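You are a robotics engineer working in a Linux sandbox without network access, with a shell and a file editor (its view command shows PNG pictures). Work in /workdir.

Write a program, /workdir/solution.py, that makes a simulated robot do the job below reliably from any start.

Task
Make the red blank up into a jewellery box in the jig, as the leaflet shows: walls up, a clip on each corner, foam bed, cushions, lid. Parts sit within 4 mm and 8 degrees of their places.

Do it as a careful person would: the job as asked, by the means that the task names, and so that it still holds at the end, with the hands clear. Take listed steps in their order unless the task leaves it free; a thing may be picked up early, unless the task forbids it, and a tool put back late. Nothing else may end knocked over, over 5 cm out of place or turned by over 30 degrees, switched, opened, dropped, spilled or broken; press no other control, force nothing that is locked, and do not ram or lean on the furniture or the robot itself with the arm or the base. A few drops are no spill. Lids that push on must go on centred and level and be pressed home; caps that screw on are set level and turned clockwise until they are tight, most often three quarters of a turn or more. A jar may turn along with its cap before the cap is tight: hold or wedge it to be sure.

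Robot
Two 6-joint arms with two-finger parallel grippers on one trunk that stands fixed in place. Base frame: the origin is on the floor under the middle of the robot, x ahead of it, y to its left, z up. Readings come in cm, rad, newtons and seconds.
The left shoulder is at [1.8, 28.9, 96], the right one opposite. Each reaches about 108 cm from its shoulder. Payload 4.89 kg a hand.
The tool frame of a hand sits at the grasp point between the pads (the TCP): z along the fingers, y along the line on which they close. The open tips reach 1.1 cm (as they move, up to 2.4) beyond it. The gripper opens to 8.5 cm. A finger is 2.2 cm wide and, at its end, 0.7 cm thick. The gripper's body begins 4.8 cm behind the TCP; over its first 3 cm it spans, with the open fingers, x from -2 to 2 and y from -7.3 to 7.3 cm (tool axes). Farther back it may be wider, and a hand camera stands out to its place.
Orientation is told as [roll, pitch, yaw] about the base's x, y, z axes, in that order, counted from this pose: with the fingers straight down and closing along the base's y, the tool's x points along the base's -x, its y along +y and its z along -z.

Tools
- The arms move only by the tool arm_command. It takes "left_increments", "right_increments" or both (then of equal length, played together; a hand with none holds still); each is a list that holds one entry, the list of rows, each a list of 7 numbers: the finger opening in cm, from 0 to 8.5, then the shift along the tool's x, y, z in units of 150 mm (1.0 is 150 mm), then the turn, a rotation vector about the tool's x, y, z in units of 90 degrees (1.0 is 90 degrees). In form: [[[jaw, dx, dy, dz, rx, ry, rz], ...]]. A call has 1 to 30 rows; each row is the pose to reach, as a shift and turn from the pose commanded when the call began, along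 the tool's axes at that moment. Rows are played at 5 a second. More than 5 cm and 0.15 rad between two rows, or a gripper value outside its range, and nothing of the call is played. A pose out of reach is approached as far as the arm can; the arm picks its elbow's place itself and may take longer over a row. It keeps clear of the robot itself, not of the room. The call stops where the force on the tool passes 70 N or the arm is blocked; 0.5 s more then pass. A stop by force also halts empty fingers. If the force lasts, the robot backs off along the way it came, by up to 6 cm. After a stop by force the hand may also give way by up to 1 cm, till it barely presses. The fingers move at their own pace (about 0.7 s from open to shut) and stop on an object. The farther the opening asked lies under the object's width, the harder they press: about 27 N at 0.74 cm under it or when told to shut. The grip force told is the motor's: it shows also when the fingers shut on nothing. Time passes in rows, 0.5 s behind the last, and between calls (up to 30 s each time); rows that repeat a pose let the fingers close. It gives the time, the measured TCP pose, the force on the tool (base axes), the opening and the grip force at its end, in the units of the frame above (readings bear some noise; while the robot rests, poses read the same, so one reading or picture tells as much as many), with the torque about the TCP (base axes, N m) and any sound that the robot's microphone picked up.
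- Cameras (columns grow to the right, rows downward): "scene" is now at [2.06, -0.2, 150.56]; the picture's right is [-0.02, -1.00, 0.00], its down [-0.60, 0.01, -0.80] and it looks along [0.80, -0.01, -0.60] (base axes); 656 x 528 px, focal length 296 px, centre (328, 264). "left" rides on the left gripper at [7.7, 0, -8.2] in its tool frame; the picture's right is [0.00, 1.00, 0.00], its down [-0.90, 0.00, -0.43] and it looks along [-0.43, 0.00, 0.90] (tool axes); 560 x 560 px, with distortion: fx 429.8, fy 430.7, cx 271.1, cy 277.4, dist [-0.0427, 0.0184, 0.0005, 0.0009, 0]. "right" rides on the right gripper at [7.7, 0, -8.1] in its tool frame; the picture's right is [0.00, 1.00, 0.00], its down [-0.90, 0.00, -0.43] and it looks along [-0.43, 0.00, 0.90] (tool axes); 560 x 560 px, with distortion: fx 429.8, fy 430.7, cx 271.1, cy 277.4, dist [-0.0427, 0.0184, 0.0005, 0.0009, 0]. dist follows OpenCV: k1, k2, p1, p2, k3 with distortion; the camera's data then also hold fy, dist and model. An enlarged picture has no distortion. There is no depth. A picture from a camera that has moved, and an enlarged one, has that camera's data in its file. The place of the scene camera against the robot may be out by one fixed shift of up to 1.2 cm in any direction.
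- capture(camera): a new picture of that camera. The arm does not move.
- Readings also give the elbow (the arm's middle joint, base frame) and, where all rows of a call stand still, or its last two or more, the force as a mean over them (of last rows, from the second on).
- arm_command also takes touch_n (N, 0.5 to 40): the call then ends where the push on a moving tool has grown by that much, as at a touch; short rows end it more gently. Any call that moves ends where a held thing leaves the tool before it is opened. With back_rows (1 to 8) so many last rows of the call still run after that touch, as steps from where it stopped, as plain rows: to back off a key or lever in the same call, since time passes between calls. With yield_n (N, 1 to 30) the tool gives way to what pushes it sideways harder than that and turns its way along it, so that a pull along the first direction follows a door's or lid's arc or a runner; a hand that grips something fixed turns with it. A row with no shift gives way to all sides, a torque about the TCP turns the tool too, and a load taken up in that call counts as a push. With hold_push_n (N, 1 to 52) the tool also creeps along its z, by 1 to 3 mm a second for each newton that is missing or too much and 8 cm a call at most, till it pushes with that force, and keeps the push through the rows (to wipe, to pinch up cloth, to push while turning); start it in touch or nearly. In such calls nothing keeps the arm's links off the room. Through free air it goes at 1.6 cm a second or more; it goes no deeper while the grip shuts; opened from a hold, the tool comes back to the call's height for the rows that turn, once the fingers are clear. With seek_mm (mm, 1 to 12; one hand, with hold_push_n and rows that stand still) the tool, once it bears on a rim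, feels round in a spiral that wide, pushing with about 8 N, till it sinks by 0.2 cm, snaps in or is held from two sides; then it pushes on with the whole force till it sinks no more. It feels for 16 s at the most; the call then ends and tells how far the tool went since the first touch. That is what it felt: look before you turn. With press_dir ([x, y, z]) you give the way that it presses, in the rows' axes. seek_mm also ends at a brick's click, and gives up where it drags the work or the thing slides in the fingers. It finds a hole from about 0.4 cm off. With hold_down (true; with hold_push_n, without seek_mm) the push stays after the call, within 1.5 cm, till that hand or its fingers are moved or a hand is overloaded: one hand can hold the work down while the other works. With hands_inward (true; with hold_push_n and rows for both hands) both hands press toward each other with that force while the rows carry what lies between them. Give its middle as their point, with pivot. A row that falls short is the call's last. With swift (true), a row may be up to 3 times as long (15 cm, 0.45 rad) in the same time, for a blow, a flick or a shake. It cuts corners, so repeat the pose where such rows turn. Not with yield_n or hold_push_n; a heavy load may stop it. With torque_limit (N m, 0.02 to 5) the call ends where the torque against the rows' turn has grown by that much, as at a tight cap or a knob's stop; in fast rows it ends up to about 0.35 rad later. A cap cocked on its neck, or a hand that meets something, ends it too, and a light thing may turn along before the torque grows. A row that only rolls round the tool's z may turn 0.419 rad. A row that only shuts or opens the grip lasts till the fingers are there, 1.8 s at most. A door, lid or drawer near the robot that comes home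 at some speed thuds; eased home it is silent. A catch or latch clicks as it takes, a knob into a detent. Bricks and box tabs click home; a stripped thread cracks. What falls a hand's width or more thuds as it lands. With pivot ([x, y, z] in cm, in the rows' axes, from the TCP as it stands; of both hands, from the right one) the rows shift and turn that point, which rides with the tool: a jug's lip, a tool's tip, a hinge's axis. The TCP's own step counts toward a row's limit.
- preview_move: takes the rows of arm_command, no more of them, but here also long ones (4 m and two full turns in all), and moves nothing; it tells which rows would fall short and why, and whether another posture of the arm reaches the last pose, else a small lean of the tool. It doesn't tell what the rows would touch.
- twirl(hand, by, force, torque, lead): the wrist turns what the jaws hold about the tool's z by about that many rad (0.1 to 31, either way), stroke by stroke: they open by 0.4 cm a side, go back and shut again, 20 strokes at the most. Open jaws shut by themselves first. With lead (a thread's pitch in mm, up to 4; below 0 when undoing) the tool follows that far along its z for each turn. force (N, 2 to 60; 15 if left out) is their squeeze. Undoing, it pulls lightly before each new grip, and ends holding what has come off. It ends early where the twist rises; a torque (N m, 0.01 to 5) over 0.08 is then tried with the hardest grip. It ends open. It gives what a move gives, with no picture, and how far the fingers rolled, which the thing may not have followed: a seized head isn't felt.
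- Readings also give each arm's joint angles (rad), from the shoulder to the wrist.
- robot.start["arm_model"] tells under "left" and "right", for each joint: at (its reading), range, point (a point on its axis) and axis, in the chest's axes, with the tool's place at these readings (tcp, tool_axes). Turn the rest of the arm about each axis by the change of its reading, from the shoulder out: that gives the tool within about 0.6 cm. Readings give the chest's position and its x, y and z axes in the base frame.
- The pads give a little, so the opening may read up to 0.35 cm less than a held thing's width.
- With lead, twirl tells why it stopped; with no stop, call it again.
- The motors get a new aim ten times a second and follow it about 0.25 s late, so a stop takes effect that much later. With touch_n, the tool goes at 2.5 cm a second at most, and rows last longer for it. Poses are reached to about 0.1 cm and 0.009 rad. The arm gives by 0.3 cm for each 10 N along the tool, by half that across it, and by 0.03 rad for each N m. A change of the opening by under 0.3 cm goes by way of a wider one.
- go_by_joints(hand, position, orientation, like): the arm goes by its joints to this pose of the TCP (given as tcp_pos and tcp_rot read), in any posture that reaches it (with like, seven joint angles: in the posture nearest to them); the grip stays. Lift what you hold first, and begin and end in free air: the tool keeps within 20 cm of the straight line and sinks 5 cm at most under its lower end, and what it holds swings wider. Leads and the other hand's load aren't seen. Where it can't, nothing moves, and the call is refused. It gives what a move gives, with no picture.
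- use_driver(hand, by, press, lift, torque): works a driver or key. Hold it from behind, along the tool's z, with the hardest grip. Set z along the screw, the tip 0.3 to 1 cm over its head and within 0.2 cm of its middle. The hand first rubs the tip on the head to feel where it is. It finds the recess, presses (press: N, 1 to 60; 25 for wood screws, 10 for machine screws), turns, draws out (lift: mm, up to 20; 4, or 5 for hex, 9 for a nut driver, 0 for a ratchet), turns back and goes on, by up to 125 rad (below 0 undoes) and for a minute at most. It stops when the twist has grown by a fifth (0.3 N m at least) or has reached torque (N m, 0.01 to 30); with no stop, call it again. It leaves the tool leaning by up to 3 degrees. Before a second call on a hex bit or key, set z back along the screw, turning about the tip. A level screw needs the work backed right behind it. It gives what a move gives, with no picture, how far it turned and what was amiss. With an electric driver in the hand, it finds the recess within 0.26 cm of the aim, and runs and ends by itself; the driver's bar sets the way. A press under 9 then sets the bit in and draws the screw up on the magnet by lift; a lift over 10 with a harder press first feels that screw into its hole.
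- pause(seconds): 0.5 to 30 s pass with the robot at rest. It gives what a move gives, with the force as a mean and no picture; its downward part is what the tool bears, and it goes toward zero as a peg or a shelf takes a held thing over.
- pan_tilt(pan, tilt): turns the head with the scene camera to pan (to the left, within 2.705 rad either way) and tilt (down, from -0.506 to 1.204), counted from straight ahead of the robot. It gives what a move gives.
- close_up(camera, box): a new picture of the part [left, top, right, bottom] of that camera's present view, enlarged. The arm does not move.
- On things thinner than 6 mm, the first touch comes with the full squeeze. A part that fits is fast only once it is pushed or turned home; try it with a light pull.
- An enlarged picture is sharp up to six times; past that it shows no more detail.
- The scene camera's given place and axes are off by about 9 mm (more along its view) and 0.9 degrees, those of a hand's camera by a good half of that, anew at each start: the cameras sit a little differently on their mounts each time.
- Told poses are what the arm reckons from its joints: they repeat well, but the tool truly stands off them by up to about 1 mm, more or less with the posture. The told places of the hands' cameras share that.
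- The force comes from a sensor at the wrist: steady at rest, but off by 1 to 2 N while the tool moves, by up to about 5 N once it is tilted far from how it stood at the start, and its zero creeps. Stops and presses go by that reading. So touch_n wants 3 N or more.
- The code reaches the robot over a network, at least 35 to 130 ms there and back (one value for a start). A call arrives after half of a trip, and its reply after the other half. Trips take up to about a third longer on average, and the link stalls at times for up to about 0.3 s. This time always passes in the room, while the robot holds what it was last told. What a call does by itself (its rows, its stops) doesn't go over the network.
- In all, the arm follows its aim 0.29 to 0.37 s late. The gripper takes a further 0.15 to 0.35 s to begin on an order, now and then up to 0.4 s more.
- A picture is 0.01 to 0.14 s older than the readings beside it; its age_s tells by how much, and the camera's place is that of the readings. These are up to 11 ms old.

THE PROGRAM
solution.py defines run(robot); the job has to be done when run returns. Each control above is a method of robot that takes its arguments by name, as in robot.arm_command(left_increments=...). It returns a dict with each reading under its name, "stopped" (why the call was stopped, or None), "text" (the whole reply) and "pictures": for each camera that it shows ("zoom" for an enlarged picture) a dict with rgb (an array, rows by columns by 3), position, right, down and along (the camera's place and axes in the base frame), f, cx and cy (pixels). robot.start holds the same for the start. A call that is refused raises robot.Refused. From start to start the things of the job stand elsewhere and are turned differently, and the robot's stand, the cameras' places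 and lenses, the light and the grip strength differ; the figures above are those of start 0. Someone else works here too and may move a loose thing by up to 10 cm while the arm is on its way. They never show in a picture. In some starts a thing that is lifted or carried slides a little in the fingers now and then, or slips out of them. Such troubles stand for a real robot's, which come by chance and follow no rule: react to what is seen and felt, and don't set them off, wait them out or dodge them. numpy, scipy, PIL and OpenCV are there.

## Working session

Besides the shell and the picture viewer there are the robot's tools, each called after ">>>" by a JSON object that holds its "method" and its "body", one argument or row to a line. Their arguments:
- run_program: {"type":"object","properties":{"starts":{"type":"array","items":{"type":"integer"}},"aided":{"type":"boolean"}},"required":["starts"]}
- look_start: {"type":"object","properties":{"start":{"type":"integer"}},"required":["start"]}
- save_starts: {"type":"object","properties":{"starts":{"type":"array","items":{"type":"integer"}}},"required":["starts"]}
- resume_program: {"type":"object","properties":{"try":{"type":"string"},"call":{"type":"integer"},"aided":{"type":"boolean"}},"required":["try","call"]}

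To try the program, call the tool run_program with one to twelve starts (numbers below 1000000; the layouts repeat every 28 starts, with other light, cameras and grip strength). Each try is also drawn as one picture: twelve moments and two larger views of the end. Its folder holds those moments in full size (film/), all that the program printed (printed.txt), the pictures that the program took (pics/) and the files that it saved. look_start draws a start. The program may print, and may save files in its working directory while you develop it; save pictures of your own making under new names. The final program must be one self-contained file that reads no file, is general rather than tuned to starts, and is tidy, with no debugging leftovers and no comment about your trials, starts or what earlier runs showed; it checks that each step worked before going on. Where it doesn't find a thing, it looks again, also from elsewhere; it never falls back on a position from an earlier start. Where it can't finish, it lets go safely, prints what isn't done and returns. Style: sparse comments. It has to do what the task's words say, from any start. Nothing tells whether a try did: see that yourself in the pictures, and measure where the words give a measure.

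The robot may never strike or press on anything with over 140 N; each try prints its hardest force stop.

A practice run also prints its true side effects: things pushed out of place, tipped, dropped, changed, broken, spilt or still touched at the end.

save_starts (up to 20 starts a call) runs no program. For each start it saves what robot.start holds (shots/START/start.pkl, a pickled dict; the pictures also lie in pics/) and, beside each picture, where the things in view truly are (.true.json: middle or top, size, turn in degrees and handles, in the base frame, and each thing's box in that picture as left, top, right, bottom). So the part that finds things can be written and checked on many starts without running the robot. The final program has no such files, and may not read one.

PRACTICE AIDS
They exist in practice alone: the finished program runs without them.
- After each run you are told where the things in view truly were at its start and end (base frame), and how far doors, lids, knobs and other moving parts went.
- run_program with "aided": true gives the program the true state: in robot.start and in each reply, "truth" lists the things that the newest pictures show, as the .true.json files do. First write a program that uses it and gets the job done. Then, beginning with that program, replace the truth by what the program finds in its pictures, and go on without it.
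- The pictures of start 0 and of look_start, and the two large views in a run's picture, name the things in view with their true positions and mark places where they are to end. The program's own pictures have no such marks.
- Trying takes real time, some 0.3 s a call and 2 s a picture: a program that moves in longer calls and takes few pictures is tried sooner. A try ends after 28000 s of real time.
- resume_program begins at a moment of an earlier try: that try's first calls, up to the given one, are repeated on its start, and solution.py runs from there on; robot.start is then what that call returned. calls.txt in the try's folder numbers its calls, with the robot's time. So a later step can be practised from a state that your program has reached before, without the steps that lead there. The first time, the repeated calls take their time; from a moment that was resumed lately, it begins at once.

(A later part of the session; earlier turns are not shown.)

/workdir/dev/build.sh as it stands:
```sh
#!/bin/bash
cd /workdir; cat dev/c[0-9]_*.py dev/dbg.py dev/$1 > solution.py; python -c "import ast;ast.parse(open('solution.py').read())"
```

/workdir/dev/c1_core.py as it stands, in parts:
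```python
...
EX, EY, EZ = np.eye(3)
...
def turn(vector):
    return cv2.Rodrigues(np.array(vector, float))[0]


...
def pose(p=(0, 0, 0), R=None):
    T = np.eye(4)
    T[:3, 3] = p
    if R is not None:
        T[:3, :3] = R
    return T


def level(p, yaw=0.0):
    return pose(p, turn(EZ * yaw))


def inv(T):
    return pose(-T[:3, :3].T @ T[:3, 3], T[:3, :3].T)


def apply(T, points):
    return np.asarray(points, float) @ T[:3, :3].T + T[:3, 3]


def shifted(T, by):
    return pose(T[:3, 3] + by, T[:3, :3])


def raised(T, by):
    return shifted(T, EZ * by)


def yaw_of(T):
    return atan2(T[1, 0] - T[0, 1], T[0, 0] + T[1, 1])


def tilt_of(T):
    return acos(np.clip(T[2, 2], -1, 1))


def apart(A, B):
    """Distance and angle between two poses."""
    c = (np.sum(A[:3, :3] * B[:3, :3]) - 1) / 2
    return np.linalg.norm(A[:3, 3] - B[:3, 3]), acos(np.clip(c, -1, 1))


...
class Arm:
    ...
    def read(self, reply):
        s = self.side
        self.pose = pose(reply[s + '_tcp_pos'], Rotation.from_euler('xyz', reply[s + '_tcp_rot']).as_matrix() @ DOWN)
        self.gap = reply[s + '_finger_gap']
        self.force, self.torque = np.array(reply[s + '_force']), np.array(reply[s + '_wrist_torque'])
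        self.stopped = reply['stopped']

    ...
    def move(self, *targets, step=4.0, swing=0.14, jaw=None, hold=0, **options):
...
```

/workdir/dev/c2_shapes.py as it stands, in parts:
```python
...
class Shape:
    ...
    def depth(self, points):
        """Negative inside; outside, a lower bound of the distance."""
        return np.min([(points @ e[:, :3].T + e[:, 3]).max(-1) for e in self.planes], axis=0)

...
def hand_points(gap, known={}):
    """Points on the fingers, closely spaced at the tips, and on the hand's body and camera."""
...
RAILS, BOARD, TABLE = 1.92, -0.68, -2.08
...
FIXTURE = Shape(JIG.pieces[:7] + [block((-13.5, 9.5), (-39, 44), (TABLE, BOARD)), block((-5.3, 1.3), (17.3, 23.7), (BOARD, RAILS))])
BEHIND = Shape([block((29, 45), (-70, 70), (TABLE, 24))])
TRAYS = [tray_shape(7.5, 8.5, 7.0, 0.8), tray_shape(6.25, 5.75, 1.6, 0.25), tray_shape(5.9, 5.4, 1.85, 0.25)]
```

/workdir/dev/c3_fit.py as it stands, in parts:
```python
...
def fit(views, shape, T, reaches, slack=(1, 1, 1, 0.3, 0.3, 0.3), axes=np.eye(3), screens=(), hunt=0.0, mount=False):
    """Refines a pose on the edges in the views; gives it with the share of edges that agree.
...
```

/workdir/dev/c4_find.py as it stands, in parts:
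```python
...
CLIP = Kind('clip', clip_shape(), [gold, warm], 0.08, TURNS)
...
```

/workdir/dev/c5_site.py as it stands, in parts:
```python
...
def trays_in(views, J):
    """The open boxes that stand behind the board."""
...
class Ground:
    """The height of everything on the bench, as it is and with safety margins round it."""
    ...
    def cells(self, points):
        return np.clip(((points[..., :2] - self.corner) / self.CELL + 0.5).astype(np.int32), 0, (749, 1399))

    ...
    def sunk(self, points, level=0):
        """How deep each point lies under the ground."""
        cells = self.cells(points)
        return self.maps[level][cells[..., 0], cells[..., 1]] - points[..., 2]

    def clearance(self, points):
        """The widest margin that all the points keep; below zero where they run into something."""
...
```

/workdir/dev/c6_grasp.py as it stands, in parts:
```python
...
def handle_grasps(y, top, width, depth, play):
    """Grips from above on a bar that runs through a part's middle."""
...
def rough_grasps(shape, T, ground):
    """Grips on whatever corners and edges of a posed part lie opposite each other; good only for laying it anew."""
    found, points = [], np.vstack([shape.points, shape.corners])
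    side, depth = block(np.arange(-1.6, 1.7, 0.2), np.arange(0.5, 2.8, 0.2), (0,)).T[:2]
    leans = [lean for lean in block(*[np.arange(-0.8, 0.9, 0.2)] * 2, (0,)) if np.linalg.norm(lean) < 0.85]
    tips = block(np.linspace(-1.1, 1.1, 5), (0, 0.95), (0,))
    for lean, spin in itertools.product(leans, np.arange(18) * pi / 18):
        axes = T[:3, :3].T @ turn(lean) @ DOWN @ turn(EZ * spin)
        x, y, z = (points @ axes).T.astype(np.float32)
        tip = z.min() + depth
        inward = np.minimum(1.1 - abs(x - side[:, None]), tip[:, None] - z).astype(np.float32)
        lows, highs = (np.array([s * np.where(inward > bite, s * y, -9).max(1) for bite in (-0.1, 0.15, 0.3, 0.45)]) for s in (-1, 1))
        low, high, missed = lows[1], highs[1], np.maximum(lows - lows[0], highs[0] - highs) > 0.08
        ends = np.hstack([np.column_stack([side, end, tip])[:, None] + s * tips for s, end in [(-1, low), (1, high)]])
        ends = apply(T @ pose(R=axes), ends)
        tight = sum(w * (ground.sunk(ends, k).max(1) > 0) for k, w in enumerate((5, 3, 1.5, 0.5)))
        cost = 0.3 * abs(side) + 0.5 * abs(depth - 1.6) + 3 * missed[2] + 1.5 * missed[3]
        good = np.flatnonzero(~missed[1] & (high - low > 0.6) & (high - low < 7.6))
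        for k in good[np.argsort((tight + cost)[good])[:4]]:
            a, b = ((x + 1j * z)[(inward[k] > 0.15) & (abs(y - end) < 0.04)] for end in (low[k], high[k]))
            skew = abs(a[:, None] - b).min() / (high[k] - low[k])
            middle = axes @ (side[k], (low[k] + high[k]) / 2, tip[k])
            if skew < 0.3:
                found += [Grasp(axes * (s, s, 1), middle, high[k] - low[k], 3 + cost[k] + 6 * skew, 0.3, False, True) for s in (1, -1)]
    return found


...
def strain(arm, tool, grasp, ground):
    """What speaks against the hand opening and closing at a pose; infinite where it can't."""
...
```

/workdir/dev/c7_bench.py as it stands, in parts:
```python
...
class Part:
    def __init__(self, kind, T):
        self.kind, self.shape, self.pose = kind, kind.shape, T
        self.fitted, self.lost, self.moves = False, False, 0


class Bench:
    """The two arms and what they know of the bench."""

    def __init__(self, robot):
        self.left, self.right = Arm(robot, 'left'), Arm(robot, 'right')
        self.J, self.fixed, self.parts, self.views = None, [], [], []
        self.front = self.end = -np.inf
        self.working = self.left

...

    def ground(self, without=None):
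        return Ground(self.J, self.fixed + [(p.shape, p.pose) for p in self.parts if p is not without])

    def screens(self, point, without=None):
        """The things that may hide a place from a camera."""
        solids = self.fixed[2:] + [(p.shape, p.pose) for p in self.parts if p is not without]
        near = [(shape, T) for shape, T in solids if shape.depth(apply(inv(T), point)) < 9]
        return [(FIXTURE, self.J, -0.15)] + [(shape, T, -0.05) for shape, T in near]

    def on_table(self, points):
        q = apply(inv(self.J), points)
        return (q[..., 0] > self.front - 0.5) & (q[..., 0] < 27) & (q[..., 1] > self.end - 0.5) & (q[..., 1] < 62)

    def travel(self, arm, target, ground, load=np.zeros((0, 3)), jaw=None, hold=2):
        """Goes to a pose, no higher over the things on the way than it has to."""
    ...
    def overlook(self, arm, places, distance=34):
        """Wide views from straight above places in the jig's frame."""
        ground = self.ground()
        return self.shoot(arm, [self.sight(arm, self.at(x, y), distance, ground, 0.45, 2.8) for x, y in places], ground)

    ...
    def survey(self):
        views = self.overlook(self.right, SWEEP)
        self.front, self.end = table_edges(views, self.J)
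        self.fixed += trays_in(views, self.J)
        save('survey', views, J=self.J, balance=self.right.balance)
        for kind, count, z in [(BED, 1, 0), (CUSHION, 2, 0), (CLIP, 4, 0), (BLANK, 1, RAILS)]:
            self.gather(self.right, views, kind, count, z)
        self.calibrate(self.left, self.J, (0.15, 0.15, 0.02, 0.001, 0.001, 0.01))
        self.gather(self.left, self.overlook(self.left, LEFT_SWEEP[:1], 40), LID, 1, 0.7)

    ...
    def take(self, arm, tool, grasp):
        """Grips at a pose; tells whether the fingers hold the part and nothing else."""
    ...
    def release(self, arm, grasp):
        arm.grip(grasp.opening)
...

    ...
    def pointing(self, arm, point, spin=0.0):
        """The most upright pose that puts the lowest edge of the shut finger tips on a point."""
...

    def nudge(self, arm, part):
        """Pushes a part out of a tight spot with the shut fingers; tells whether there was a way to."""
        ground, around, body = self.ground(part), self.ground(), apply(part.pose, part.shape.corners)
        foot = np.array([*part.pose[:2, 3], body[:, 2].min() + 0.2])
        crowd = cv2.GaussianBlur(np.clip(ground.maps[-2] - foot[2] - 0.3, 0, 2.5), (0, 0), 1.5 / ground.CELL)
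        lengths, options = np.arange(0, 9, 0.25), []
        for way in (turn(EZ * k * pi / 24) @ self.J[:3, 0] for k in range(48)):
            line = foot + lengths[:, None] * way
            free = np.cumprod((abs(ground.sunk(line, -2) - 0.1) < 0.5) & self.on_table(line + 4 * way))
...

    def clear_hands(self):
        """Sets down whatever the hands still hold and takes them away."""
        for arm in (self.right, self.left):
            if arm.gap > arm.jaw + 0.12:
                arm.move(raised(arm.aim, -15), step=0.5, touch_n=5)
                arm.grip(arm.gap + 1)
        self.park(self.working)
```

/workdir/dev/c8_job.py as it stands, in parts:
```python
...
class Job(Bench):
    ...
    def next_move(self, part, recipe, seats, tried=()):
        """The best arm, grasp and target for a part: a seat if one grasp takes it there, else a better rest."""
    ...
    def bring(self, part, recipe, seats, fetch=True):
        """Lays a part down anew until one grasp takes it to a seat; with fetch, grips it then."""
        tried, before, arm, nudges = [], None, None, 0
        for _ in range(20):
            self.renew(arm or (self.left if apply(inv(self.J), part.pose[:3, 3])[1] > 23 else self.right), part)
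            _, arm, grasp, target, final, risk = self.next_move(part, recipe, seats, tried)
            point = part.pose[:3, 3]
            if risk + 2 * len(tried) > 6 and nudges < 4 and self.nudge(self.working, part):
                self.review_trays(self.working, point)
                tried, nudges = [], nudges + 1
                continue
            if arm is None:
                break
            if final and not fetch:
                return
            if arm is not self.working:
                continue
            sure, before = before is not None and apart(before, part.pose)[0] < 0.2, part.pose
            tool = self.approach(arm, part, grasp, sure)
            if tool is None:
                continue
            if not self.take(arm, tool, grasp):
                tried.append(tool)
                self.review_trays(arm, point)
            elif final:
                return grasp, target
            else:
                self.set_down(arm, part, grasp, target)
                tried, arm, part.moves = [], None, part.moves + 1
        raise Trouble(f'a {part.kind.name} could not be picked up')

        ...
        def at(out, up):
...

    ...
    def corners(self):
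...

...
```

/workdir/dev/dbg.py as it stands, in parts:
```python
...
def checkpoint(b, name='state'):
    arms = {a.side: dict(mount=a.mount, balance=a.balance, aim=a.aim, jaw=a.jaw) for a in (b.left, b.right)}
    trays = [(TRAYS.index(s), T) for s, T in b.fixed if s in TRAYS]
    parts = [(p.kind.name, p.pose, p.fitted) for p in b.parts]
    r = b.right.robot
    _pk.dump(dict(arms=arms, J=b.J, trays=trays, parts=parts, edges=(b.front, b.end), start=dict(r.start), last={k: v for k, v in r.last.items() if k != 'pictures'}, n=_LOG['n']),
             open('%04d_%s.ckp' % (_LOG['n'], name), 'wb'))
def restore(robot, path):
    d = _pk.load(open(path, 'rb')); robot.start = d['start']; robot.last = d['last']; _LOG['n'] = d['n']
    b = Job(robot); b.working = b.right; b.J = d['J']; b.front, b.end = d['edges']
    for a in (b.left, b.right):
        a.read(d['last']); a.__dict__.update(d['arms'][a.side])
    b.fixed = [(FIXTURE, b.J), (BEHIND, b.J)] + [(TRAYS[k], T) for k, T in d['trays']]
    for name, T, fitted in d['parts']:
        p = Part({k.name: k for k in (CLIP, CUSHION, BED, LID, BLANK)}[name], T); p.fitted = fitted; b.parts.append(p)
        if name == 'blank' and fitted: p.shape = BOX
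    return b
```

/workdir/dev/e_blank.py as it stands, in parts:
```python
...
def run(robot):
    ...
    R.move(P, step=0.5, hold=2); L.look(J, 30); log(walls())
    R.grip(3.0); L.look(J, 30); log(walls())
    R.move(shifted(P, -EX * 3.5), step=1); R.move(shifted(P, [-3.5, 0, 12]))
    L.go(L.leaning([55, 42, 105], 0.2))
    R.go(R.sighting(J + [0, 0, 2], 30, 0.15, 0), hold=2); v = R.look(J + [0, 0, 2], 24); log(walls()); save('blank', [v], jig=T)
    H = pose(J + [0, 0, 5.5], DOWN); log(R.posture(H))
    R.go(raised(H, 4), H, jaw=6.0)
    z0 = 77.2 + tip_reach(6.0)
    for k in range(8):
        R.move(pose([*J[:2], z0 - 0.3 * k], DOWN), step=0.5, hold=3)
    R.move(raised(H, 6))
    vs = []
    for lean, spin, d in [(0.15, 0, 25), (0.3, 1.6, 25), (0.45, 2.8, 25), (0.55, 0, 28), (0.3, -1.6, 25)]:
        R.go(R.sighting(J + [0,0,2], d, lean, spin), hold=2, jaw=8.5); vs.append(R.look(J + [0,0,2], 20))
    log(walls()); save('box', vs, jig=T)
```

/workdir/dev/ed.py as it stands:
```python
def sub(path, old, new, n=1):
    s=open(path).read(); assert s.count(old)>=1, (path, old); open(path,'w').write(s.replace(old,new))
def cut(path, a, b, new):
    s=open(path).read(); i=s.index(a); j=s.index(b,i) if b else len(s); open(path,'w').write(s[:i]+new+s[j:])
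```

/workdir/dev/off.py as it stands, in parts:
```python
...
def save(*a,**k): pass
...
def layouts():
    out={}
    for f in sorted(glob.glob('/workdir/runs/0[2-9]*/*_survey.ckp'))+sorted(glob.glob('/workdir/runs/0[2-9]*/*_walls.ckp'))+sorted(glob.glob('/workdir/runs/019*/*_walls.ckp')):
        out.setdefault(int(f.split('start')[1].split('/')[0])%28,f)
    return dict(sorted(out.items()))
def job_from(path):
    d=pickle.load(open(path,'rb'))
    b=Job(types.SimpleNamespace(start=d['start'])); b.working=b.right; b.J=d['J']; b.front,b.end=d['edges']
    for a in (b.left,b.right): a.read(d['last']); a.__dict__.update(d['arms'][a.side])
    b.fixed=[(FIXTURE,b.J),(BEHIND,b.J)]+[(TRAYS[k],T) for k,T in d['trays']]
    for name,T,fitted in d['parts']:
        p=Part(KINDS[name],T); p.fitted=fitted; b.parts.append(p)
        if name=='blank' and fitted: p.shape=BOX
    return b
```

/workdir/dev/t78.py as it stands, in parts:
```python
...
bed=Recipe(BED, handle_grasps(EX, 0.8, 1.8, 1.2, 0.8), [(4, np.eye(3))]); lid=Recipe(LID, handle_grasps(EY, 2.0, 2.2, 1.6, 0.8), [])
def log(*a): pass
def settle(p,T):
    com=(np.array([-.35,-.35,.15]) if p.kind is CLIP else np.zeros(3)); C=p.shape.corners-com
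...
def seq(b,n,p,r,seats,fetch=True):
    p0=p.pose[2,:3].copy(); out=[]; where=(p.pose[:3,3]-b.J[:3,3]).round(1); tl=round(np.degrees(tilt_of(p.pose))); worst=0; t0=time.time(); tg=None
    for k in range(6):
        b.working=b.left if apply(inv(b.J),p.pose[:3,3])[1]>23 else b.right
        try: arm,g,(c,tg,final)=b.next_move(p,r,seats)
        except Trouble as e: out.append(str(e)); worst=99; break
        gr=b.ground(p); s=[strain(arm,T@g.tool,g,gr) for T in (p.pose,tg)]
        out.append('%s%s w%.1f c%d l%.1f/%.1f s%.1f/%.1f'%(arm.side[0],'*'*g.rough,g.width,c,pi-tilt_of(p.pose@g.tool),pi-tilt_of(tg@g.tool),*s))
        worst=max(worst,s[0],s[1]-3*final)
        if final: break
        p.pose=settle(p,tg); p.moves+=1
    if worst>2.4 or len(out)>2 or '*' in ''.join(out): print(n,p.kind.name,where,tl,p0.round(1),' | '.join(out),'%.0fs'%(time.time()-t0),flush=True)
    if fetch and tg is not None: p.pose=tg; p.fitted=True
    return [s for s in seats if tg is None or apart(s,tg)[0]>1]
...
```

```bash
cd /workdir/dev; python - <<'E'
exec(open('ed.py').read())
sub('t78.py','''        try: arm,g,(c,tg,final)=b.next_move(p,r,seats)
        except Trouble as e: out.append(str(e)); worst=99; break
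''','''        c,arm,g,tg,final,risk=b.next_move(p,r,seats)
        if risk>6:
            if b.nudge(b.working,p): out.append('NUDGE(risk %.1f %s)'%(risk,LAST[0])); worst=99; continue
            out.append('nonudge')
        if arm is None: worst=99; break
''')
sub('t78.py','''def log(*a): pass
''','''LAST=[None]
def log(*a):
    if a[0]=='nudge': LAST[0]='gain %.2f way %s len %.1f room %.2f lean %.2f'%(a[1],a[2][:2].round(2),a[3],a[4],a[5])
def _mv(self,*t,**k): self.aim=self.pose=t[-1]; return True
Arm.move=_mv
''')
sub('t78.py',"c%d l%.1f/%.1f s%.1f/%.1f'%(arm.side[0],'*'*g.rough,g.width,c,","c%d r%.1f l%.1f/%.1f s%.1f/%.1f'%(arm.side[0],'*'*g.rough,g.width,c,risk,")
sub('t78.py',"for k in range(6):","for k in range(8):")
sub('off.py',"sorted(glob.glob('/workdir/runs/0[2-9]*/*_survey.ckp'))+","sorted(glob.glob('/workdir/runs/0[2-9]*/*_survey.ckp'))[::-1]+")
E
export OMP_NUM_THREADS=1; (timeout 560 python t78.py 0 19 11 12 10 0 4 8 24 21 27 > /tmp/b0.txt 2>&1 &) ; timeout 560 python t78.py 1 19 11 12 10 0 4 8 24 21 27 > /tmp/b1.txt 2>&1; sleep 20; cat /tmp/b0.txt /tmp/b1.txt
```

```text
19 clip [10.6 -1.7 -1.1] 120 [-0.7 -0.5 -0.5] nonudge | r* w2.5 c34 r11.0 l0.6/0.6 s2.5/0.1 | r w1.6 c22 r2.4 l1.0/0.8 s0.3/0.1 | r w0.7 c8 r1.0 l0.5/1.0 s0.0/0.3 | r w0.7 c-2 r0.8 l0.0/0.0 s0.1/0.1 21s
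19 clip [13.8  6.7 -1.7] 90 [-0.7 -0.7 -0. ] nonudge | r* w3.4 c32 r9.1 l0.4/0.4 s1.0/0.3 | r w1.6 c22 r2.4 l1.0/0.8 s0.3/0.3 | r w0.7 c8 r1.0 l0.5/1.0 s0.0/0.3 | r w0.7 c-2 r0.8 l0.0/0.0 s0.1/0.1 19s
12 clip [14.7 -3.1 -1.1] 179 [ 0. -0. -1.] nonudge | r w0.7 c25 r8.1 l0.5/1.0 s6.6/0.1 | r w0.7 c8 r1.2 l0.5/1.0 s0.2/0.3 | r w0.7 c-1 r0.8 l0.0/0.0 s0.1/0.2 13s
0 clip [-15.3  -0.2  -1.3] 179 [ 0.  0. -1.] r w0.7 c18 r1.8 l0.8/0.8 s0.3/0.4 | r w0.7 c8 r1.0 l0.5/1.0 s0.0/0.3 | r w0.7 c-1 r0.8 l0.0/0.0 s0.1/0.1 12s
0 cushion [ 13.3 -22.7   0. ] 36 [0.6 0.  0.8] r* w6.3 c10 r4.9 l0.2/0.7 s0.3/0.1 | r w3.6 c0 r0.8 l0.0/0.0 s0.0/0.9 12s
8 clip [-13.3 -10.5  -0.9] 90 [-1.  -0.1 -0. ] nonudge | r* w2.5 c18 r9.1 l0.7/0.9 s0.9/2.5 | r w0.7 c0 r0.8 l0.0/0.0 s0.1/0.1 10s
21 clip [ 10.7 -15.7  -0.7] 42 [-0.5 -0.5  0.7] nonudge | r* w0.7 c16 r10.1 l0.3/0.9 s0.4/0.1 | r w0.7 c0 r0.8 l0.0/0.0 s0.1/0.2 10s
11 clip [13.3 -3.8 -1. ] 1 [-0. -0.  1.] nonudge | r* w0.8 c15 r9.2 l0.7/0.7 s2.6/0.1 | r w0.7 c0 r0.8 l0.0/0.0 s0.1/0.1 10s
10 clip [ 14.7 -12.7  -0.8] 88 [-1.  -0.1  0. ] r* w2.5 c21 r4.0 l0.4/0.7 s0.4/0.3 | r w0.7 c8 r1.0 l0.5/1.0 s0.0/0.3 | r w0.7 c-1 r0.8 l0.0/0.0 s0.1/0.2 13s
4 clip [13.8 -3.8 -0.8] 90 [ 0.  1. -0.] r w0.7 c19 r4.9 l0.5/0.5 s3.2/0.3 | r w0.7 c8 r1.0 l0.5/1.0 s0.0/0.3 | r w0.7 c-1 r0.8 l0.0/0.0 s0.1/0.1 14s
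4 clip [16.5  6.9 -1.3] 179 [-0. -0. -1.] l w0.7 c21 r1.8 l1.1/0.5 s0.2/0.1 | r w0.7 c10 r1.6 l0.5/1.0 s0.4/0.1 | r w0.7 c-1 r0.8 l0.0/0.0 s0.1/0.1 12s
24 clip [-13.1 -20.9  -1. ] 90 [-0.1 -1.   0. ] r* w1.6 c22 r4.7 l0.4/0.8 s0.9/0.1 | r w0.7 c8 r1.0 l0.5/1.0 s0.0/0.3 | r w0.7 c-1 r0.8 l0.0/0.0 s0.1/0.1 14s
24 cushion [16.9  0.3 -0.2] 90 [-1. -0. -0.] r w2.7 c16 r1.9 l0.5/0.5 s1.2/0.0 | r w6.3 c7 r1.0 l0.8/0.8 s0.0/0.1 | r w3.6 c0 r0.8 l0.0/0.0 s0.0/1.0 18s
27 clip [ 11.6 -12.5  -1.1] 89 [-0.6 -0.8  0. ] r w1.6 c20 r1.9 l0.6/1.0 s0.3/0.1 | r w0.7 c8 r1.0 l0.5/1.0 s0.0/0.3 | r w0.7 c-1 r0.8 l0.0/0.0 s0.1/0.1 12s
27 cushion [13.2  9.2 -0.5] 1 [-0. -0.  1.] r* w3.7 c8 r3.6 l0.4/0.5 s0.3/0.0 | r w3.6 c0 r0.8 l0.0/0.0 s0.0/1.0 11s
```

```bash
cd /workdir/dev; cat > t85.py <<'E'
exec(open('off.py').read())
b=job_from(layouts()[int(sys.argv[1])])
for part in [p for p in b.parts if p.kind is CLIP and tilt_of(p.pose)>0.2 or p.kind is CLIP and p.pose[2,3]<b.J[2,3]-0.5]:
    ground, body = b.ground(part), apply(part.pose, part.shape.corners)
    foot = np.array([*part.pose[:2, 3], body[:, 2].min() + 0.2])
    print('foot',foot-b.J[:3,3],[round(float(ground.sunk(foot,k)),2) for k in range(6)])
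    crowd = cv2.GaussianBlur(np.clip(ground.maps[-2] - foot[2] - 0.3, 0, 2.5), (0, 0), 15)
    lengths=np.arange(0,9,.25)
    for k in range(0,48,2):
        way=turn(EZ * k * pi / 24) @ b.J[:3, 0]
        line = foot + lengths[:, None] * way
        free = np.cumprod((abs(ground.sunk(line, -2) - 0.1) < 0.5) & b.on_table(line + 4 * way))
        gain = (crowd[tuple(ground.cells(foot))] - crowd[tuple(ground.cells(line).T)] - 0.025 * lengths) * free
        print('%d:%.1f/%.2f'%(k*7.5,free.sum()/4,gain.max()),end=' ')
    print()
g=b.ground(); i,j=g.cells(b.at(0,0)); im=g.maps[0][i-200:i+300,j-300:j+200][::-1,::-1]
cv2.imwrite('/workdir/v/a.png',cv2.resize(cv2.applyColorMap(np.clip((im-b.J[2,3]-TABLE)*60,0,255).astype(np.uint8),cv2.COLORMAP_TURBO),None,fx=1.6,fy=1.6,interpolation=0))
E
python t85.py 19
```

```text
foot [10.597 -1.657 -1.975] [-0.1, -0.05, -0.0, 0.07, 0.2, 1.92]
0:1.0/0.05 15:1.0/0.04 30:1.0/0.03 45:1.2/0.03 60:1.8/0.01 75:2.8/0.00 90:9.0/0.00 105:1.8/-0.00 120:1.0/-0.00 135:0.8/-0.00 150:0.8/-0.00 165:0.5/-0.00 180:0.5/-0.00 195:0.5/-0.00 210:0.8/-0.00 225:0.8/-0.00 240:1.0/-0.00 255:1.8/-0.00 270:9.0/0.10 285:6.5/0.14 300:2.0/0.04 315:1.2/0.05 330:1.0/0.04 345:1.0/0.05 
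foot [13.762  6.656 -2.003] [-0.08, -0.03, 0.02, 0.1, 0.22, 0.52]
0:9.0/0.00 15:9.0/0.13 30:9.0/0.26 45:9.0/0.30 60:9.0/0.32 75:9.0/0.33 90:9.0/0.32 105:9.0/0.30 120:7.2/0.26 135:5.2/0.20 150:4.2/0.11 165:3.8/0.04 180:3.8/-0.00 195:3.8/-0.00 210:2.2/-0.00 225:1.5/-0.00 240:1.2/-0.00 255:1.0/-0.00 270:1.0/-0.00 285:1.0/-0.00 300:1.0/0.00 315:1.2/0.00 330:1.5/-0.00 345:2.8/-0.00 
```

View /workdir/v/a.png

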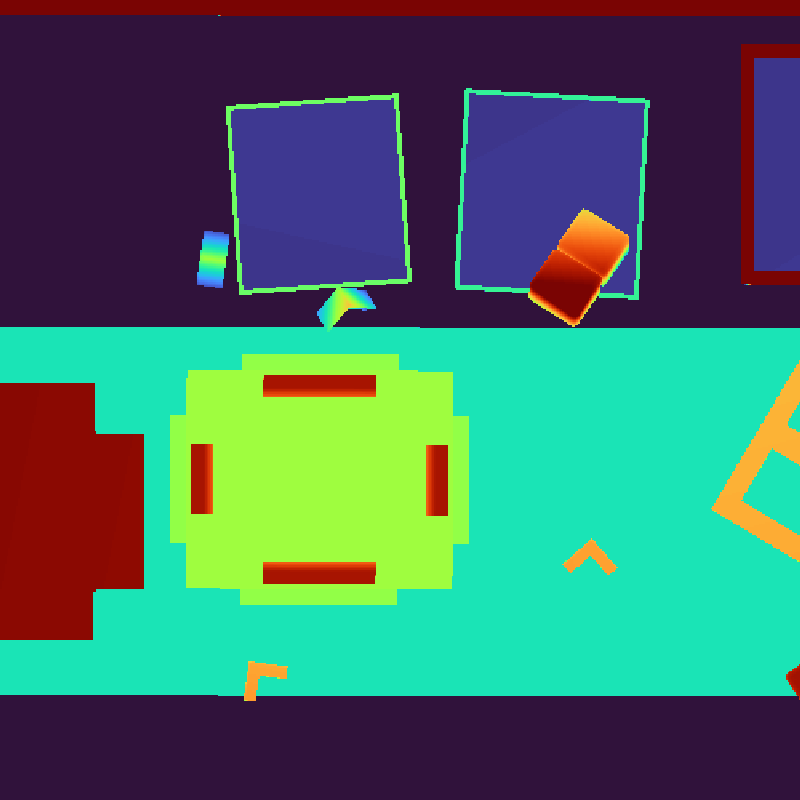

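```bash
cd /workdir/dev; python - <<'E'
exec(open('ed.py').read())
cut('c7_bench.py','    def nudge(self','    def clear_hands','''    def trays_near(self, part):
        body = apply(part.pose, part.kind.skin)
        return [tray for tray in self.trays if tray.shape is not TRAYS[0] and tray.shape.depth(apply(inv(tray.pose), body)).min() < 1.2]

    def review_trays(self, arm, part):
        """Looks again at the trays that the hand may have shifted beside a part."""
        for tray in self.trays_near(part):
            x, y, _ = apply(inv(self.J), tray.pose[:3, 3])
            views = self.overlook(arm, [(x - 3, y - 4), (x - 3, y + 4)], 30)
            T, agree = fit(views, tray.shape, tray.pose, [0.4, 0.3, 0.25, 0.2], (1, 1, 0.01, 0.001, 0.001, 0.1), hunt=1.5) if views else (None, 0)
            log('tray again', agree, (T - tray.pose)[:3, 3], yaw_of(T) - yaw_of(tray.pose))
            save('tray', views, T=T, old=tray.pose, k=TRAYS.index(tray.shape))
            if agree > 0.3:
                tray.pose = T

    def draw_tray(self, arm, tray, part):
        """Draws a tray a little away from a part beside it; tells whether there was a way to."""
        ground, (*half, high) = self.ground(tray), tray.shape.corners.max(0)
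        local = apply(inv(tray.pose), part.pose[:3, 3])[:2]
        k = np.argmax(abs(local) - half)
        way, rim = -np.sign(local[k]) * tray.pose[:3, k], apply(tray.pose, tray.shape.points)
        others = Ground(self.J, self.fixed + [(t.shape, t.pose) for t in self.trays if t is not tray])
        shifts = [s * way for s in (2.0, 1.5, 1.0) if others.sunk(rim + s * way + 0.5 * EZ, 3).max() < 0
                  and apart(shifted(tray.pose, s * way), tray.home)[0] < 3.3]
        if abs(local[k]) < half[k] or not shifts:
            return False
        options = []
        for across, side, along in itertools.product((0, 1), (1, -1), (-3, 0, 3)):
            spot = np.roll((side * (half[across] - 0.12), along), across)
            for grasp in handle_grasps((EX, EY)[across], high, 0.25, 1.0, 0.5)[::1]:
                tool = tray.pose @ level((*spot, 0)) @ grasp.tool
                options.append((grasp.cost + sum(strain(arm, T, grasp, ground) for T in (tool, shifted(tool, shifts[0]))), tool, grasp))
        cost, tool, grasp = min(options, key=lambda option: option[0])
        log('draw tray', cost, shifts[0], (inv(tray.pose) @ tool)[:3, 3], grasp.cost)
        if cost > 4:
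            return False
        self.travel(arm, shifted(tool, -6 * tool[:3, 2]), self.ground(), jaw=grasp.opening)
        if self.take(arm, tool, grasp):
            arm.move(shifted(arm.aim, shifts[0]), step=0.3, hold=1, touch_n=5)
            tray.pose = shifted(tray.pose, (arm.pose - tool)[:3, 3] * (1, 1, 0))
            self.release(arm, grasp)
        return True

    def drag(self, arm, part):
        """Drags a part out of a tight spot under the shut fingers; tells whether there was a way to."""
        ground, body = self.ground(part), apply(part.pose, part.kind.skin)
        foot, top = np.array([*part.pose[:2, 3], body[:, 2].min() + 0.2]), body[body[:, 2] > body[:, 2].max() - 0.15]
        spot = top[np.linalg.norm(top - top.mean(0), axis=1).argmin()]
        crowd = cv2.GaussianBlur(np.clip(ground.maps[-2] - foot[2] - 0.3, 0, 2.5), (0, 0), 1.5 / ground.CELL)
        lines = foot + np.arange(0, 6, 0.25)[:, None] * np.array([turn(EZ * k * pi / 24) @ EX for k in range(48)])[:, None]
        free = np.cumprod((abs(ground.sunk(lines, -2) - 0.1) < 0.5) & self.on_table(2 * lines - foot), axis=1)
        cells = ground.cells(lines)
        gain = free * (crowd[tuple(cells[0, 0])] - crowd[cells[..., 0], cells[..., 1]] - 0.03 * np.linalg.norm(lines - foot, axis=2))
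        shift, T = lines.reshape(-1, 3)[gain.argmax()] - foot, self.pointing(arm, spot)
        if gain.max() < 0.2 or T is None:
            return False
        room = min(ground.clearance(apply(shifted(T, k * shift - 0.15 * EZ), hand_points(0))) for k in np.linspace(0, 1, 6))
        log('drag', gain.max(), shift, room, pi - tilt_of(T), apply(inv(part.pose), spot))
        if room <= 0:
            return False
        self.travel(arm, raised(T, 1.5), self.ground(), jaw=0, hold=3)
        arm.move(raised(T, -0.4), step=0.25, hold=1, touch_n=3)
        arm.move(raised(arm.aim, -0.15), shifted(arm.aim, shift - 0.15 * EZ), step=0.2, hold=1)
        log('dragged', arm.force, (arm.pose - T)[:3, 3])
        arm.move(raised(arm.aim, 2), step=0.7)
        part.pose = shifted(part.pose, shift / 2)
        return True

    def make_room(self, arm, part):
        return any(self.draw_tray(arm, tray, part) for tray in self.trays_near(part)) or self.drag(arm, part)

''')
sub('c7_bench.py','''        self.fitted, self.lost, self.moves = False, False, 0

''','''        self.fitted, self.lost, self.moves = False, False, 0


class Tray:
    def __init__(self, shape, T):
        self.shape, self.pose, self.home = shape, T, T

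''')
sub('c7_bench.py','self.J, self.fixed, self.parts, self.views = None, [], [], []','self.J, self.fixed, self.trays, self.parts, self.views = None, [], [], [], []')
sub('c7_bench.py','''    def ground(self, without=None):
        return Ground(self.J, self.fixed + [(p.shape, p.pose) for p in self.parts if p is not without])
''','''    def solids(self, without):
        return [(thing.shape, thing.pose) for thing in self.trays + self.parts if thing is not without]

    def ground(self, without=None):
        return Ground(self.J, self.fixed + self.solids(without))
''')
sub('c7_bench.py','''        solids = self.fixed[2:] + [(p.shape, p.pose) for p in self.parts if p is not without]
        near = [(shape, T) for shape, T in solids if''','''        near = [(shape, T) for shape, T in self.solids(without) if''')
sub('c7_bench.py','self.fixed += trays_in(views, self.J)','self.trays = [Tray(shape, T) for shape, T in trays_in(views, self.J)]')
sub('c8_job.py','''            point = part.pose[:3, 3]
            if risk + 2 * len(tried) > 6 and nudges < 4 and self.nudge(self.working, part):
                self.review_trays(self.working, point)
                tried, nudges = [], nudges + 1
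''','''            if risk + 2 * len(tried) > 6 and shoves < 4 and self.make_room(self.working, part):
                self.review_trays(self.working, part)
                tried, shoves = [], shoves + 1
''')
sub('c8_job.py','tried, before, arm, nudges =','tried, before, arm, shoves =')
sub('c8_job.py','self.review_trays(arm, point)','self.review_trays(arm, part)')
sub('c7_bench.py','.min() < 1.2]','.min() < reach]')
sub('c7_bench.py','def trays_near(self, part):','def trays_near(self, part, reach):')
sub('c7_bench.py','for tray in self.trays_near(part):','for tray in self.trays_near(part, 3.0):')
sub('c7_bench.py','for tray in self.trays_near(part))','for tray in self.trays_near(part, 1.2))')
sub('c7_bench.py',', 0.5)[::1]:',', 0.5):')
sub('dbg.py','trays = [(TRAYS.index(s), T) for s, T in b.fixed if s in TRAYS]','trays = [(TRAYS.index(t.shape), t.pose) for t in b.trays]')
sub('dbg.py',"b.fixed = [(FIXTURE, b.J), (BEHIND, b.J)] + [(TRAYS[k], T) for k, T in d['trays']]","b.fixed = [(FIXTURE, b.J), (BEHIND, b.J)]; b.trays = [Tray(TRAYS[k], T) for k, T in d['trays']]")
sub('off.py',"b.fixed=[(FIXTURE,b.J),(BEHIND,b.J)]+[(TRAYS[k],T) for k,T in d['trays']]","b.fixed=[(FIXTURE,b.J),(BEHIND,b.J)]; b.trays=[Tray(TRAYS[k],T) for k,T in d['trays']]")
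sub('t78.py',"if b.nudge(b.working,p): out.append('NUDGE(risk %.1f %s)'%(risk,LAST[0])); worst=99; continue","P0=p.pose\n            if b.make_room(b.working,p): p.pose=shifted(P0,2*(p.pose-P0)[:3,3]); out.append('ROOM(risk %.1f %s)'%(risk,LAST[0])); worst=99; continue")
sub('t78.py',"out.append('nonudge')","out.append('noroom(%s)'%LAST[0])")
sub('t78.py',"    if a[0]=='nudge': LAST[0]='gain %.2f way %s len %.1f room %.2f lean %.2f'%(a[1],a[2][:2].round(2),a[3],a[4],a[5])","    if a[0] in('drag','draw tray'): LAST[0]=' '.join(str(np.round(x,1)) if i else x for i,x in enumerate(a))")
sub('t78.py',"Arm.move=_mv","Arm.move=_mv; Arm.holds=lambda s,w: True")
sub('t78.py',"        c,arm,g,tg","        LAST[0]=None; c,arm,g,tg")
E
export OMP_NUM_THREADS=1; (timeout 560 python t78.py 0 19 11 12 8 21 4 > /tmp/b0.txt 2>&1 &) ; timeout 560 python t78.py 1 19 11 12 8 21 4 > /tmp/b1.txt 2>&1; sleep 30; cat /tmp/b0.txt /tmp/b1.txt
```

```text
19 clip [10.6 -1.7 -1.1] 120 [-0.7 -0.5 -0.5] ROOM(risk 11.0 draw tray 0.3 [2.  0.1 0. ] [-3.4 -5.3  3.4] 0.2) | r* w3.7 c26 r4.5 l0.0/0.0 s0.4/0.1 | r w1.6 c21 r2.4 l1.0/0.8 s0.3/0.1 | r w0.7 c8 r1.0 l0.5/1.0 s0.0/0.3 | r w0.7 c-2 r0.8 l0.0/0.0 s0.1/0.1 24s
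19 clip [13.8  6.7 -1.7] 90 [-0.7 -0.7 -0. ] r* w1.6 c26 r4.8 l0.0/0.0 s1.2/0.1 | r w1.6 c22 r3.0 l1.0/0.8 s0.9/0.3 | r w0.7 c8 r1.0 l0.5/1.0 s0.0/0.3 | r w0.7 c-2 r0.8 l0.0/0.0 s0.1/0.1 16s
12 clip [14.7 -3.1 -1.1] 179 [ 0. -0. -1.] noroom(None) | r w0.7 c25 r8.1 l0.5/1.0 s6.6/0.1 | r w0.7 c8 r1.2 l0.5/1.0 s0.2/0.3 | r w0.7 c-1 r0.8 l0.0/0.0 s0.1/0.2 14s
21 clip [ 10.7 -15.7  -0.7] 42 [-0.5 -0.5  0.7] ROOM(risk 10.1 draw tray 0.6 [ 2.  -0.1 -0. ] [-3.8 -5.6  3.3] 0.3) | r w2.4 c10 r3.5 l0.7/1.0 s1.5/0.3 | r w0.7 c0 r0.8 l0.0/0.0 s0.1/0.2 15s
11 clip [13.3 -3.8 -1. ] 1 [-0. -0.  1.] ROOM(risk 9.2 drag 0.5 [3. 3. 0.] 0.6 0.1 [-0.3 -0.5  0.8]) | r w0.7 c1 r1.4 l0.3/0.3 s0.4/0.2 12s
8 clip [-13.3 -10.5  -0.9] 90 [-1.  -0.1 -0. ] noroom(None) | r* w2.5 c18 r9.1 l0.7/0.9 s0.9/2.5 | r w0.7 c0 r0.8 l0.0/0.0 s0.1/0.1 8s
4 clip [13.8 -3.8 -0.8] 90 [ 0.  1. -0.] r w0.7 c19 r4.9 l0.5/0.5 s3.2/0.3 | r w0.7 c8 r1.0 l0.5/1.0 s0.0/0.3 | r w0.7 c-1 r0.8 l0.0/0.0 s0.1/0.1 14s
4 clip [16.5  6.9 -1.3] 179 [-0. -0. -1.] l w0.7 c21 r1.8 l1.1/0.5 s0.2/0.1 | r w0.7 c10 r1.6 l0.5/1.0 s0.4/0.1 | r w0.7 c-1 r0.8 l0.0/0.0 s0.1/0.1 12s
```

```bash
cd /workdir/dev; python - <<'E'
exec(open('ed.py').read())
sub('c6_grasp.py','3 * missed[2] + 1.5 * missed[3]','10 * missed[2] + 2 * missed[3]')
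E
sed -i 's/print(.foot.,foot-b.J\[:3,3\],/print("foot",foot-b.J[:3,3],b.pointing(b.right,foot) is not None,/' t85.py; python t85.py 12
export OMP_NUM_THREADS=1; (timeout 500 python t78.py 0 19 11 8 21 24 10 > /tmp/b0.txt 2>&1 &) ; timeout 500 python t78.py 1 19 11 8 21 24 10 > /tmp/b1.txt 2>&1; sleep 20; cat /tmp/b0.txt /tmp/b1.txt
```

```text
foot [ 14.832 -19.671  -1.664] True [-0.13, -0.08, -0.03, 0.04, 0.17, 0.47]
0:8.2/0.06 15:8.8/0.21 30:9.0/0.27 45:9.0/0.29 60:9.0/0.29 75:9.0/0.25 90:9.0/0.16 105:5.5/0.08 120:3.2/0.04 135:2.5/0.01 150:2.0/0.00 165:1.8/-0.00 180:2.0/-0.00 195:2.0/-0.00 210:1.5/-0.00 225:1.2/-0.00 240:1.0/-0.00 255:1.0/-0.00 270:1.0/-0.00 285:1.0/-0.00 300:1.2/-0.00 315:1.2/-0.00 330:2.0/-0.00 345:4.2/0.02 
foot [14.664 -3.13  -1.698] True [-0.19, -0.14, -0.09, -0.02, 0.11, 0.41]
0:8.5/0.11 15:9.0/0.17 30:9.0/0.20 45:9.0/0.20 60:8.8/0.19 75:7.5/0.15 90:7.0/0.07 105:6.8/0.00 120:3.8/-0.00 135:2.5/-0.00 150:1.8/-0.00 165:1.5/-0.00 180:1.5/-0.00 195:1.5/-0.00 210:1.5/-0.00 225:1.8/-0.00 240:2.2/-0.00 255:2.8/-0.00 270:2.5/-0.00 285:2.5/-0.00 300:2.5/-0.00 315:3.0/-0.00 330:3.8/0.01 345:5.8/0.05 
19 clip [10.6 -1.7 -1.1] 120 [-0.7 -0.5 -0.5] ROOM(risk 17.9 draw tray 0.3 [2.  0.1 0. ] [-3.4 -5.3  3.4] 0.2) | r* w3.7 c26 r4.5 l0.0/0.0 s0.4/0.1 | r w1.6 c21 r2.4 l1.0/0.8 s0.3/0.1 | r w0.7 c8 r1.0 l0.5/1.0 s0.0/0.3 | r w0.7 c-2 r0.8 l0.0/0.0 s0.1/0.1 29s
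19 clip [13.8  6.7 -1.7] 90 [-0.7 -0.7 -0. ] r* w1.6 c26 r4.8 l0.0/0.0 s1.2/0.1 | r w1.6 c22 r3.0 l1.0/0.8 s0.9/0.3 | r w0.7 c8 r1.0 l0.5/1.0 s0.0/0.3 | r w0.7 c-2 r0.8 l0.0/0.0 s0.1/0.1 25s
8 clip [-13.3 -10.5  -0.9] 90 [-1.  -0.1 -0. ] r w1.6 c21 r3.1 l0.1/1.0 s0.3/0.0 | r w0.7 c8 r1.0 l0.5/1.0 s0.0/0.3 | r w0.7 c-1 r0.8 l0.0/0.0 s0.1/0.1 14s
24 clip [-13.1 -20.9  -1. ] 90 [-0.1 -1.   0. ] r* w1.6 c22 r4.7 l0.4/0.8 s0.9/0.1 | r w0.7 c8 r1.0 l0.5/1.0 s0.0/0.3 | r w0.7 c-1 r0.8 l0.0/0.0 s0.1/0.1 15s
11 clip [13.3 -3.8 -1. ] 1 [-0. -0.  1.] ROOM(risk 9.7 drag 0.5 [3. 3. 0.] 0.6 0.1 [-0.3 -0.5  0.8]) | r w0.7 c1 r1.4 l0.3/0.3 s0.4/0.2 13s
21 clip [ 10.7 -15.7  -0.7] 42 [-0.5 -0.5  0.7] ROOM(risk 19.6 draw tray 0.6 [ 2.  -0.1 -0. ] [-3.8 -5.6  3.3] 0.3) | r w2.4 c10 r3.5 l0.7/1.0 s1.5/0.3 | r w0.7 c0 r0.8 l0.0/0.0 s0.1/0.2 20s
10 clip [ 14.7 -12.7  -0.8] 88 [-1.  -0.1  0. ] r* w2.5 c21 r4.0 l0.4/0.7 s0.4/0.3 | r w0.7 c8 r1.0 l0.5/1.0 s0.0/0.3 | r w0.7 c-1 r0.8 l0.0/0.0 s0.1/0.2 16s
```

View /workdir/v/a.png

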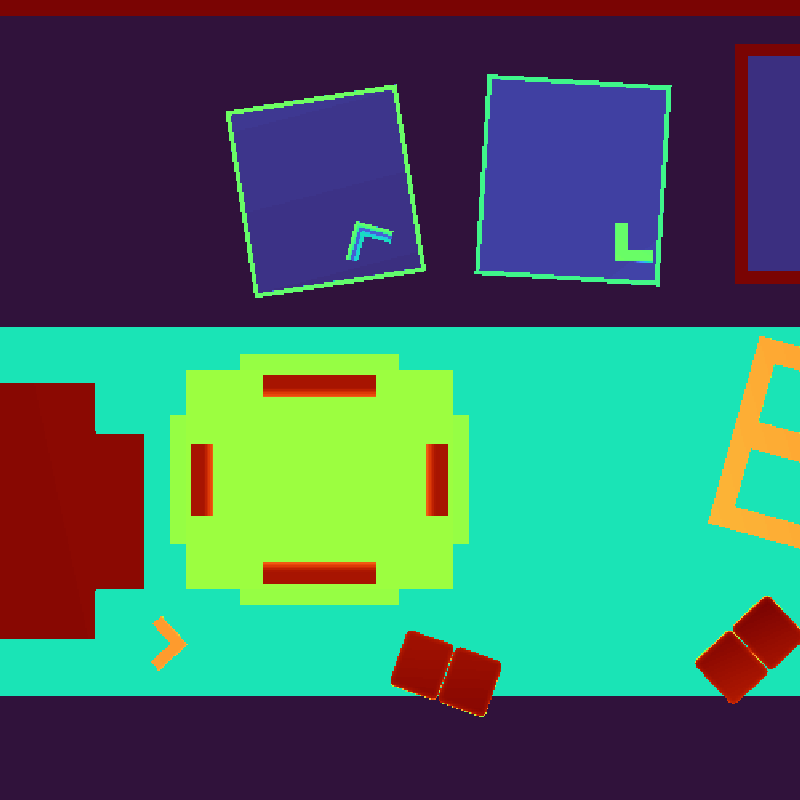

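```bash
cd /workdir/dev; sed -i 's/if gain.max() < 0.2 or T is None/if gain.max() < 0.12 or T is None/' c7_bench.py; ./build.sh e_0.py
```

```text
(no output)
```

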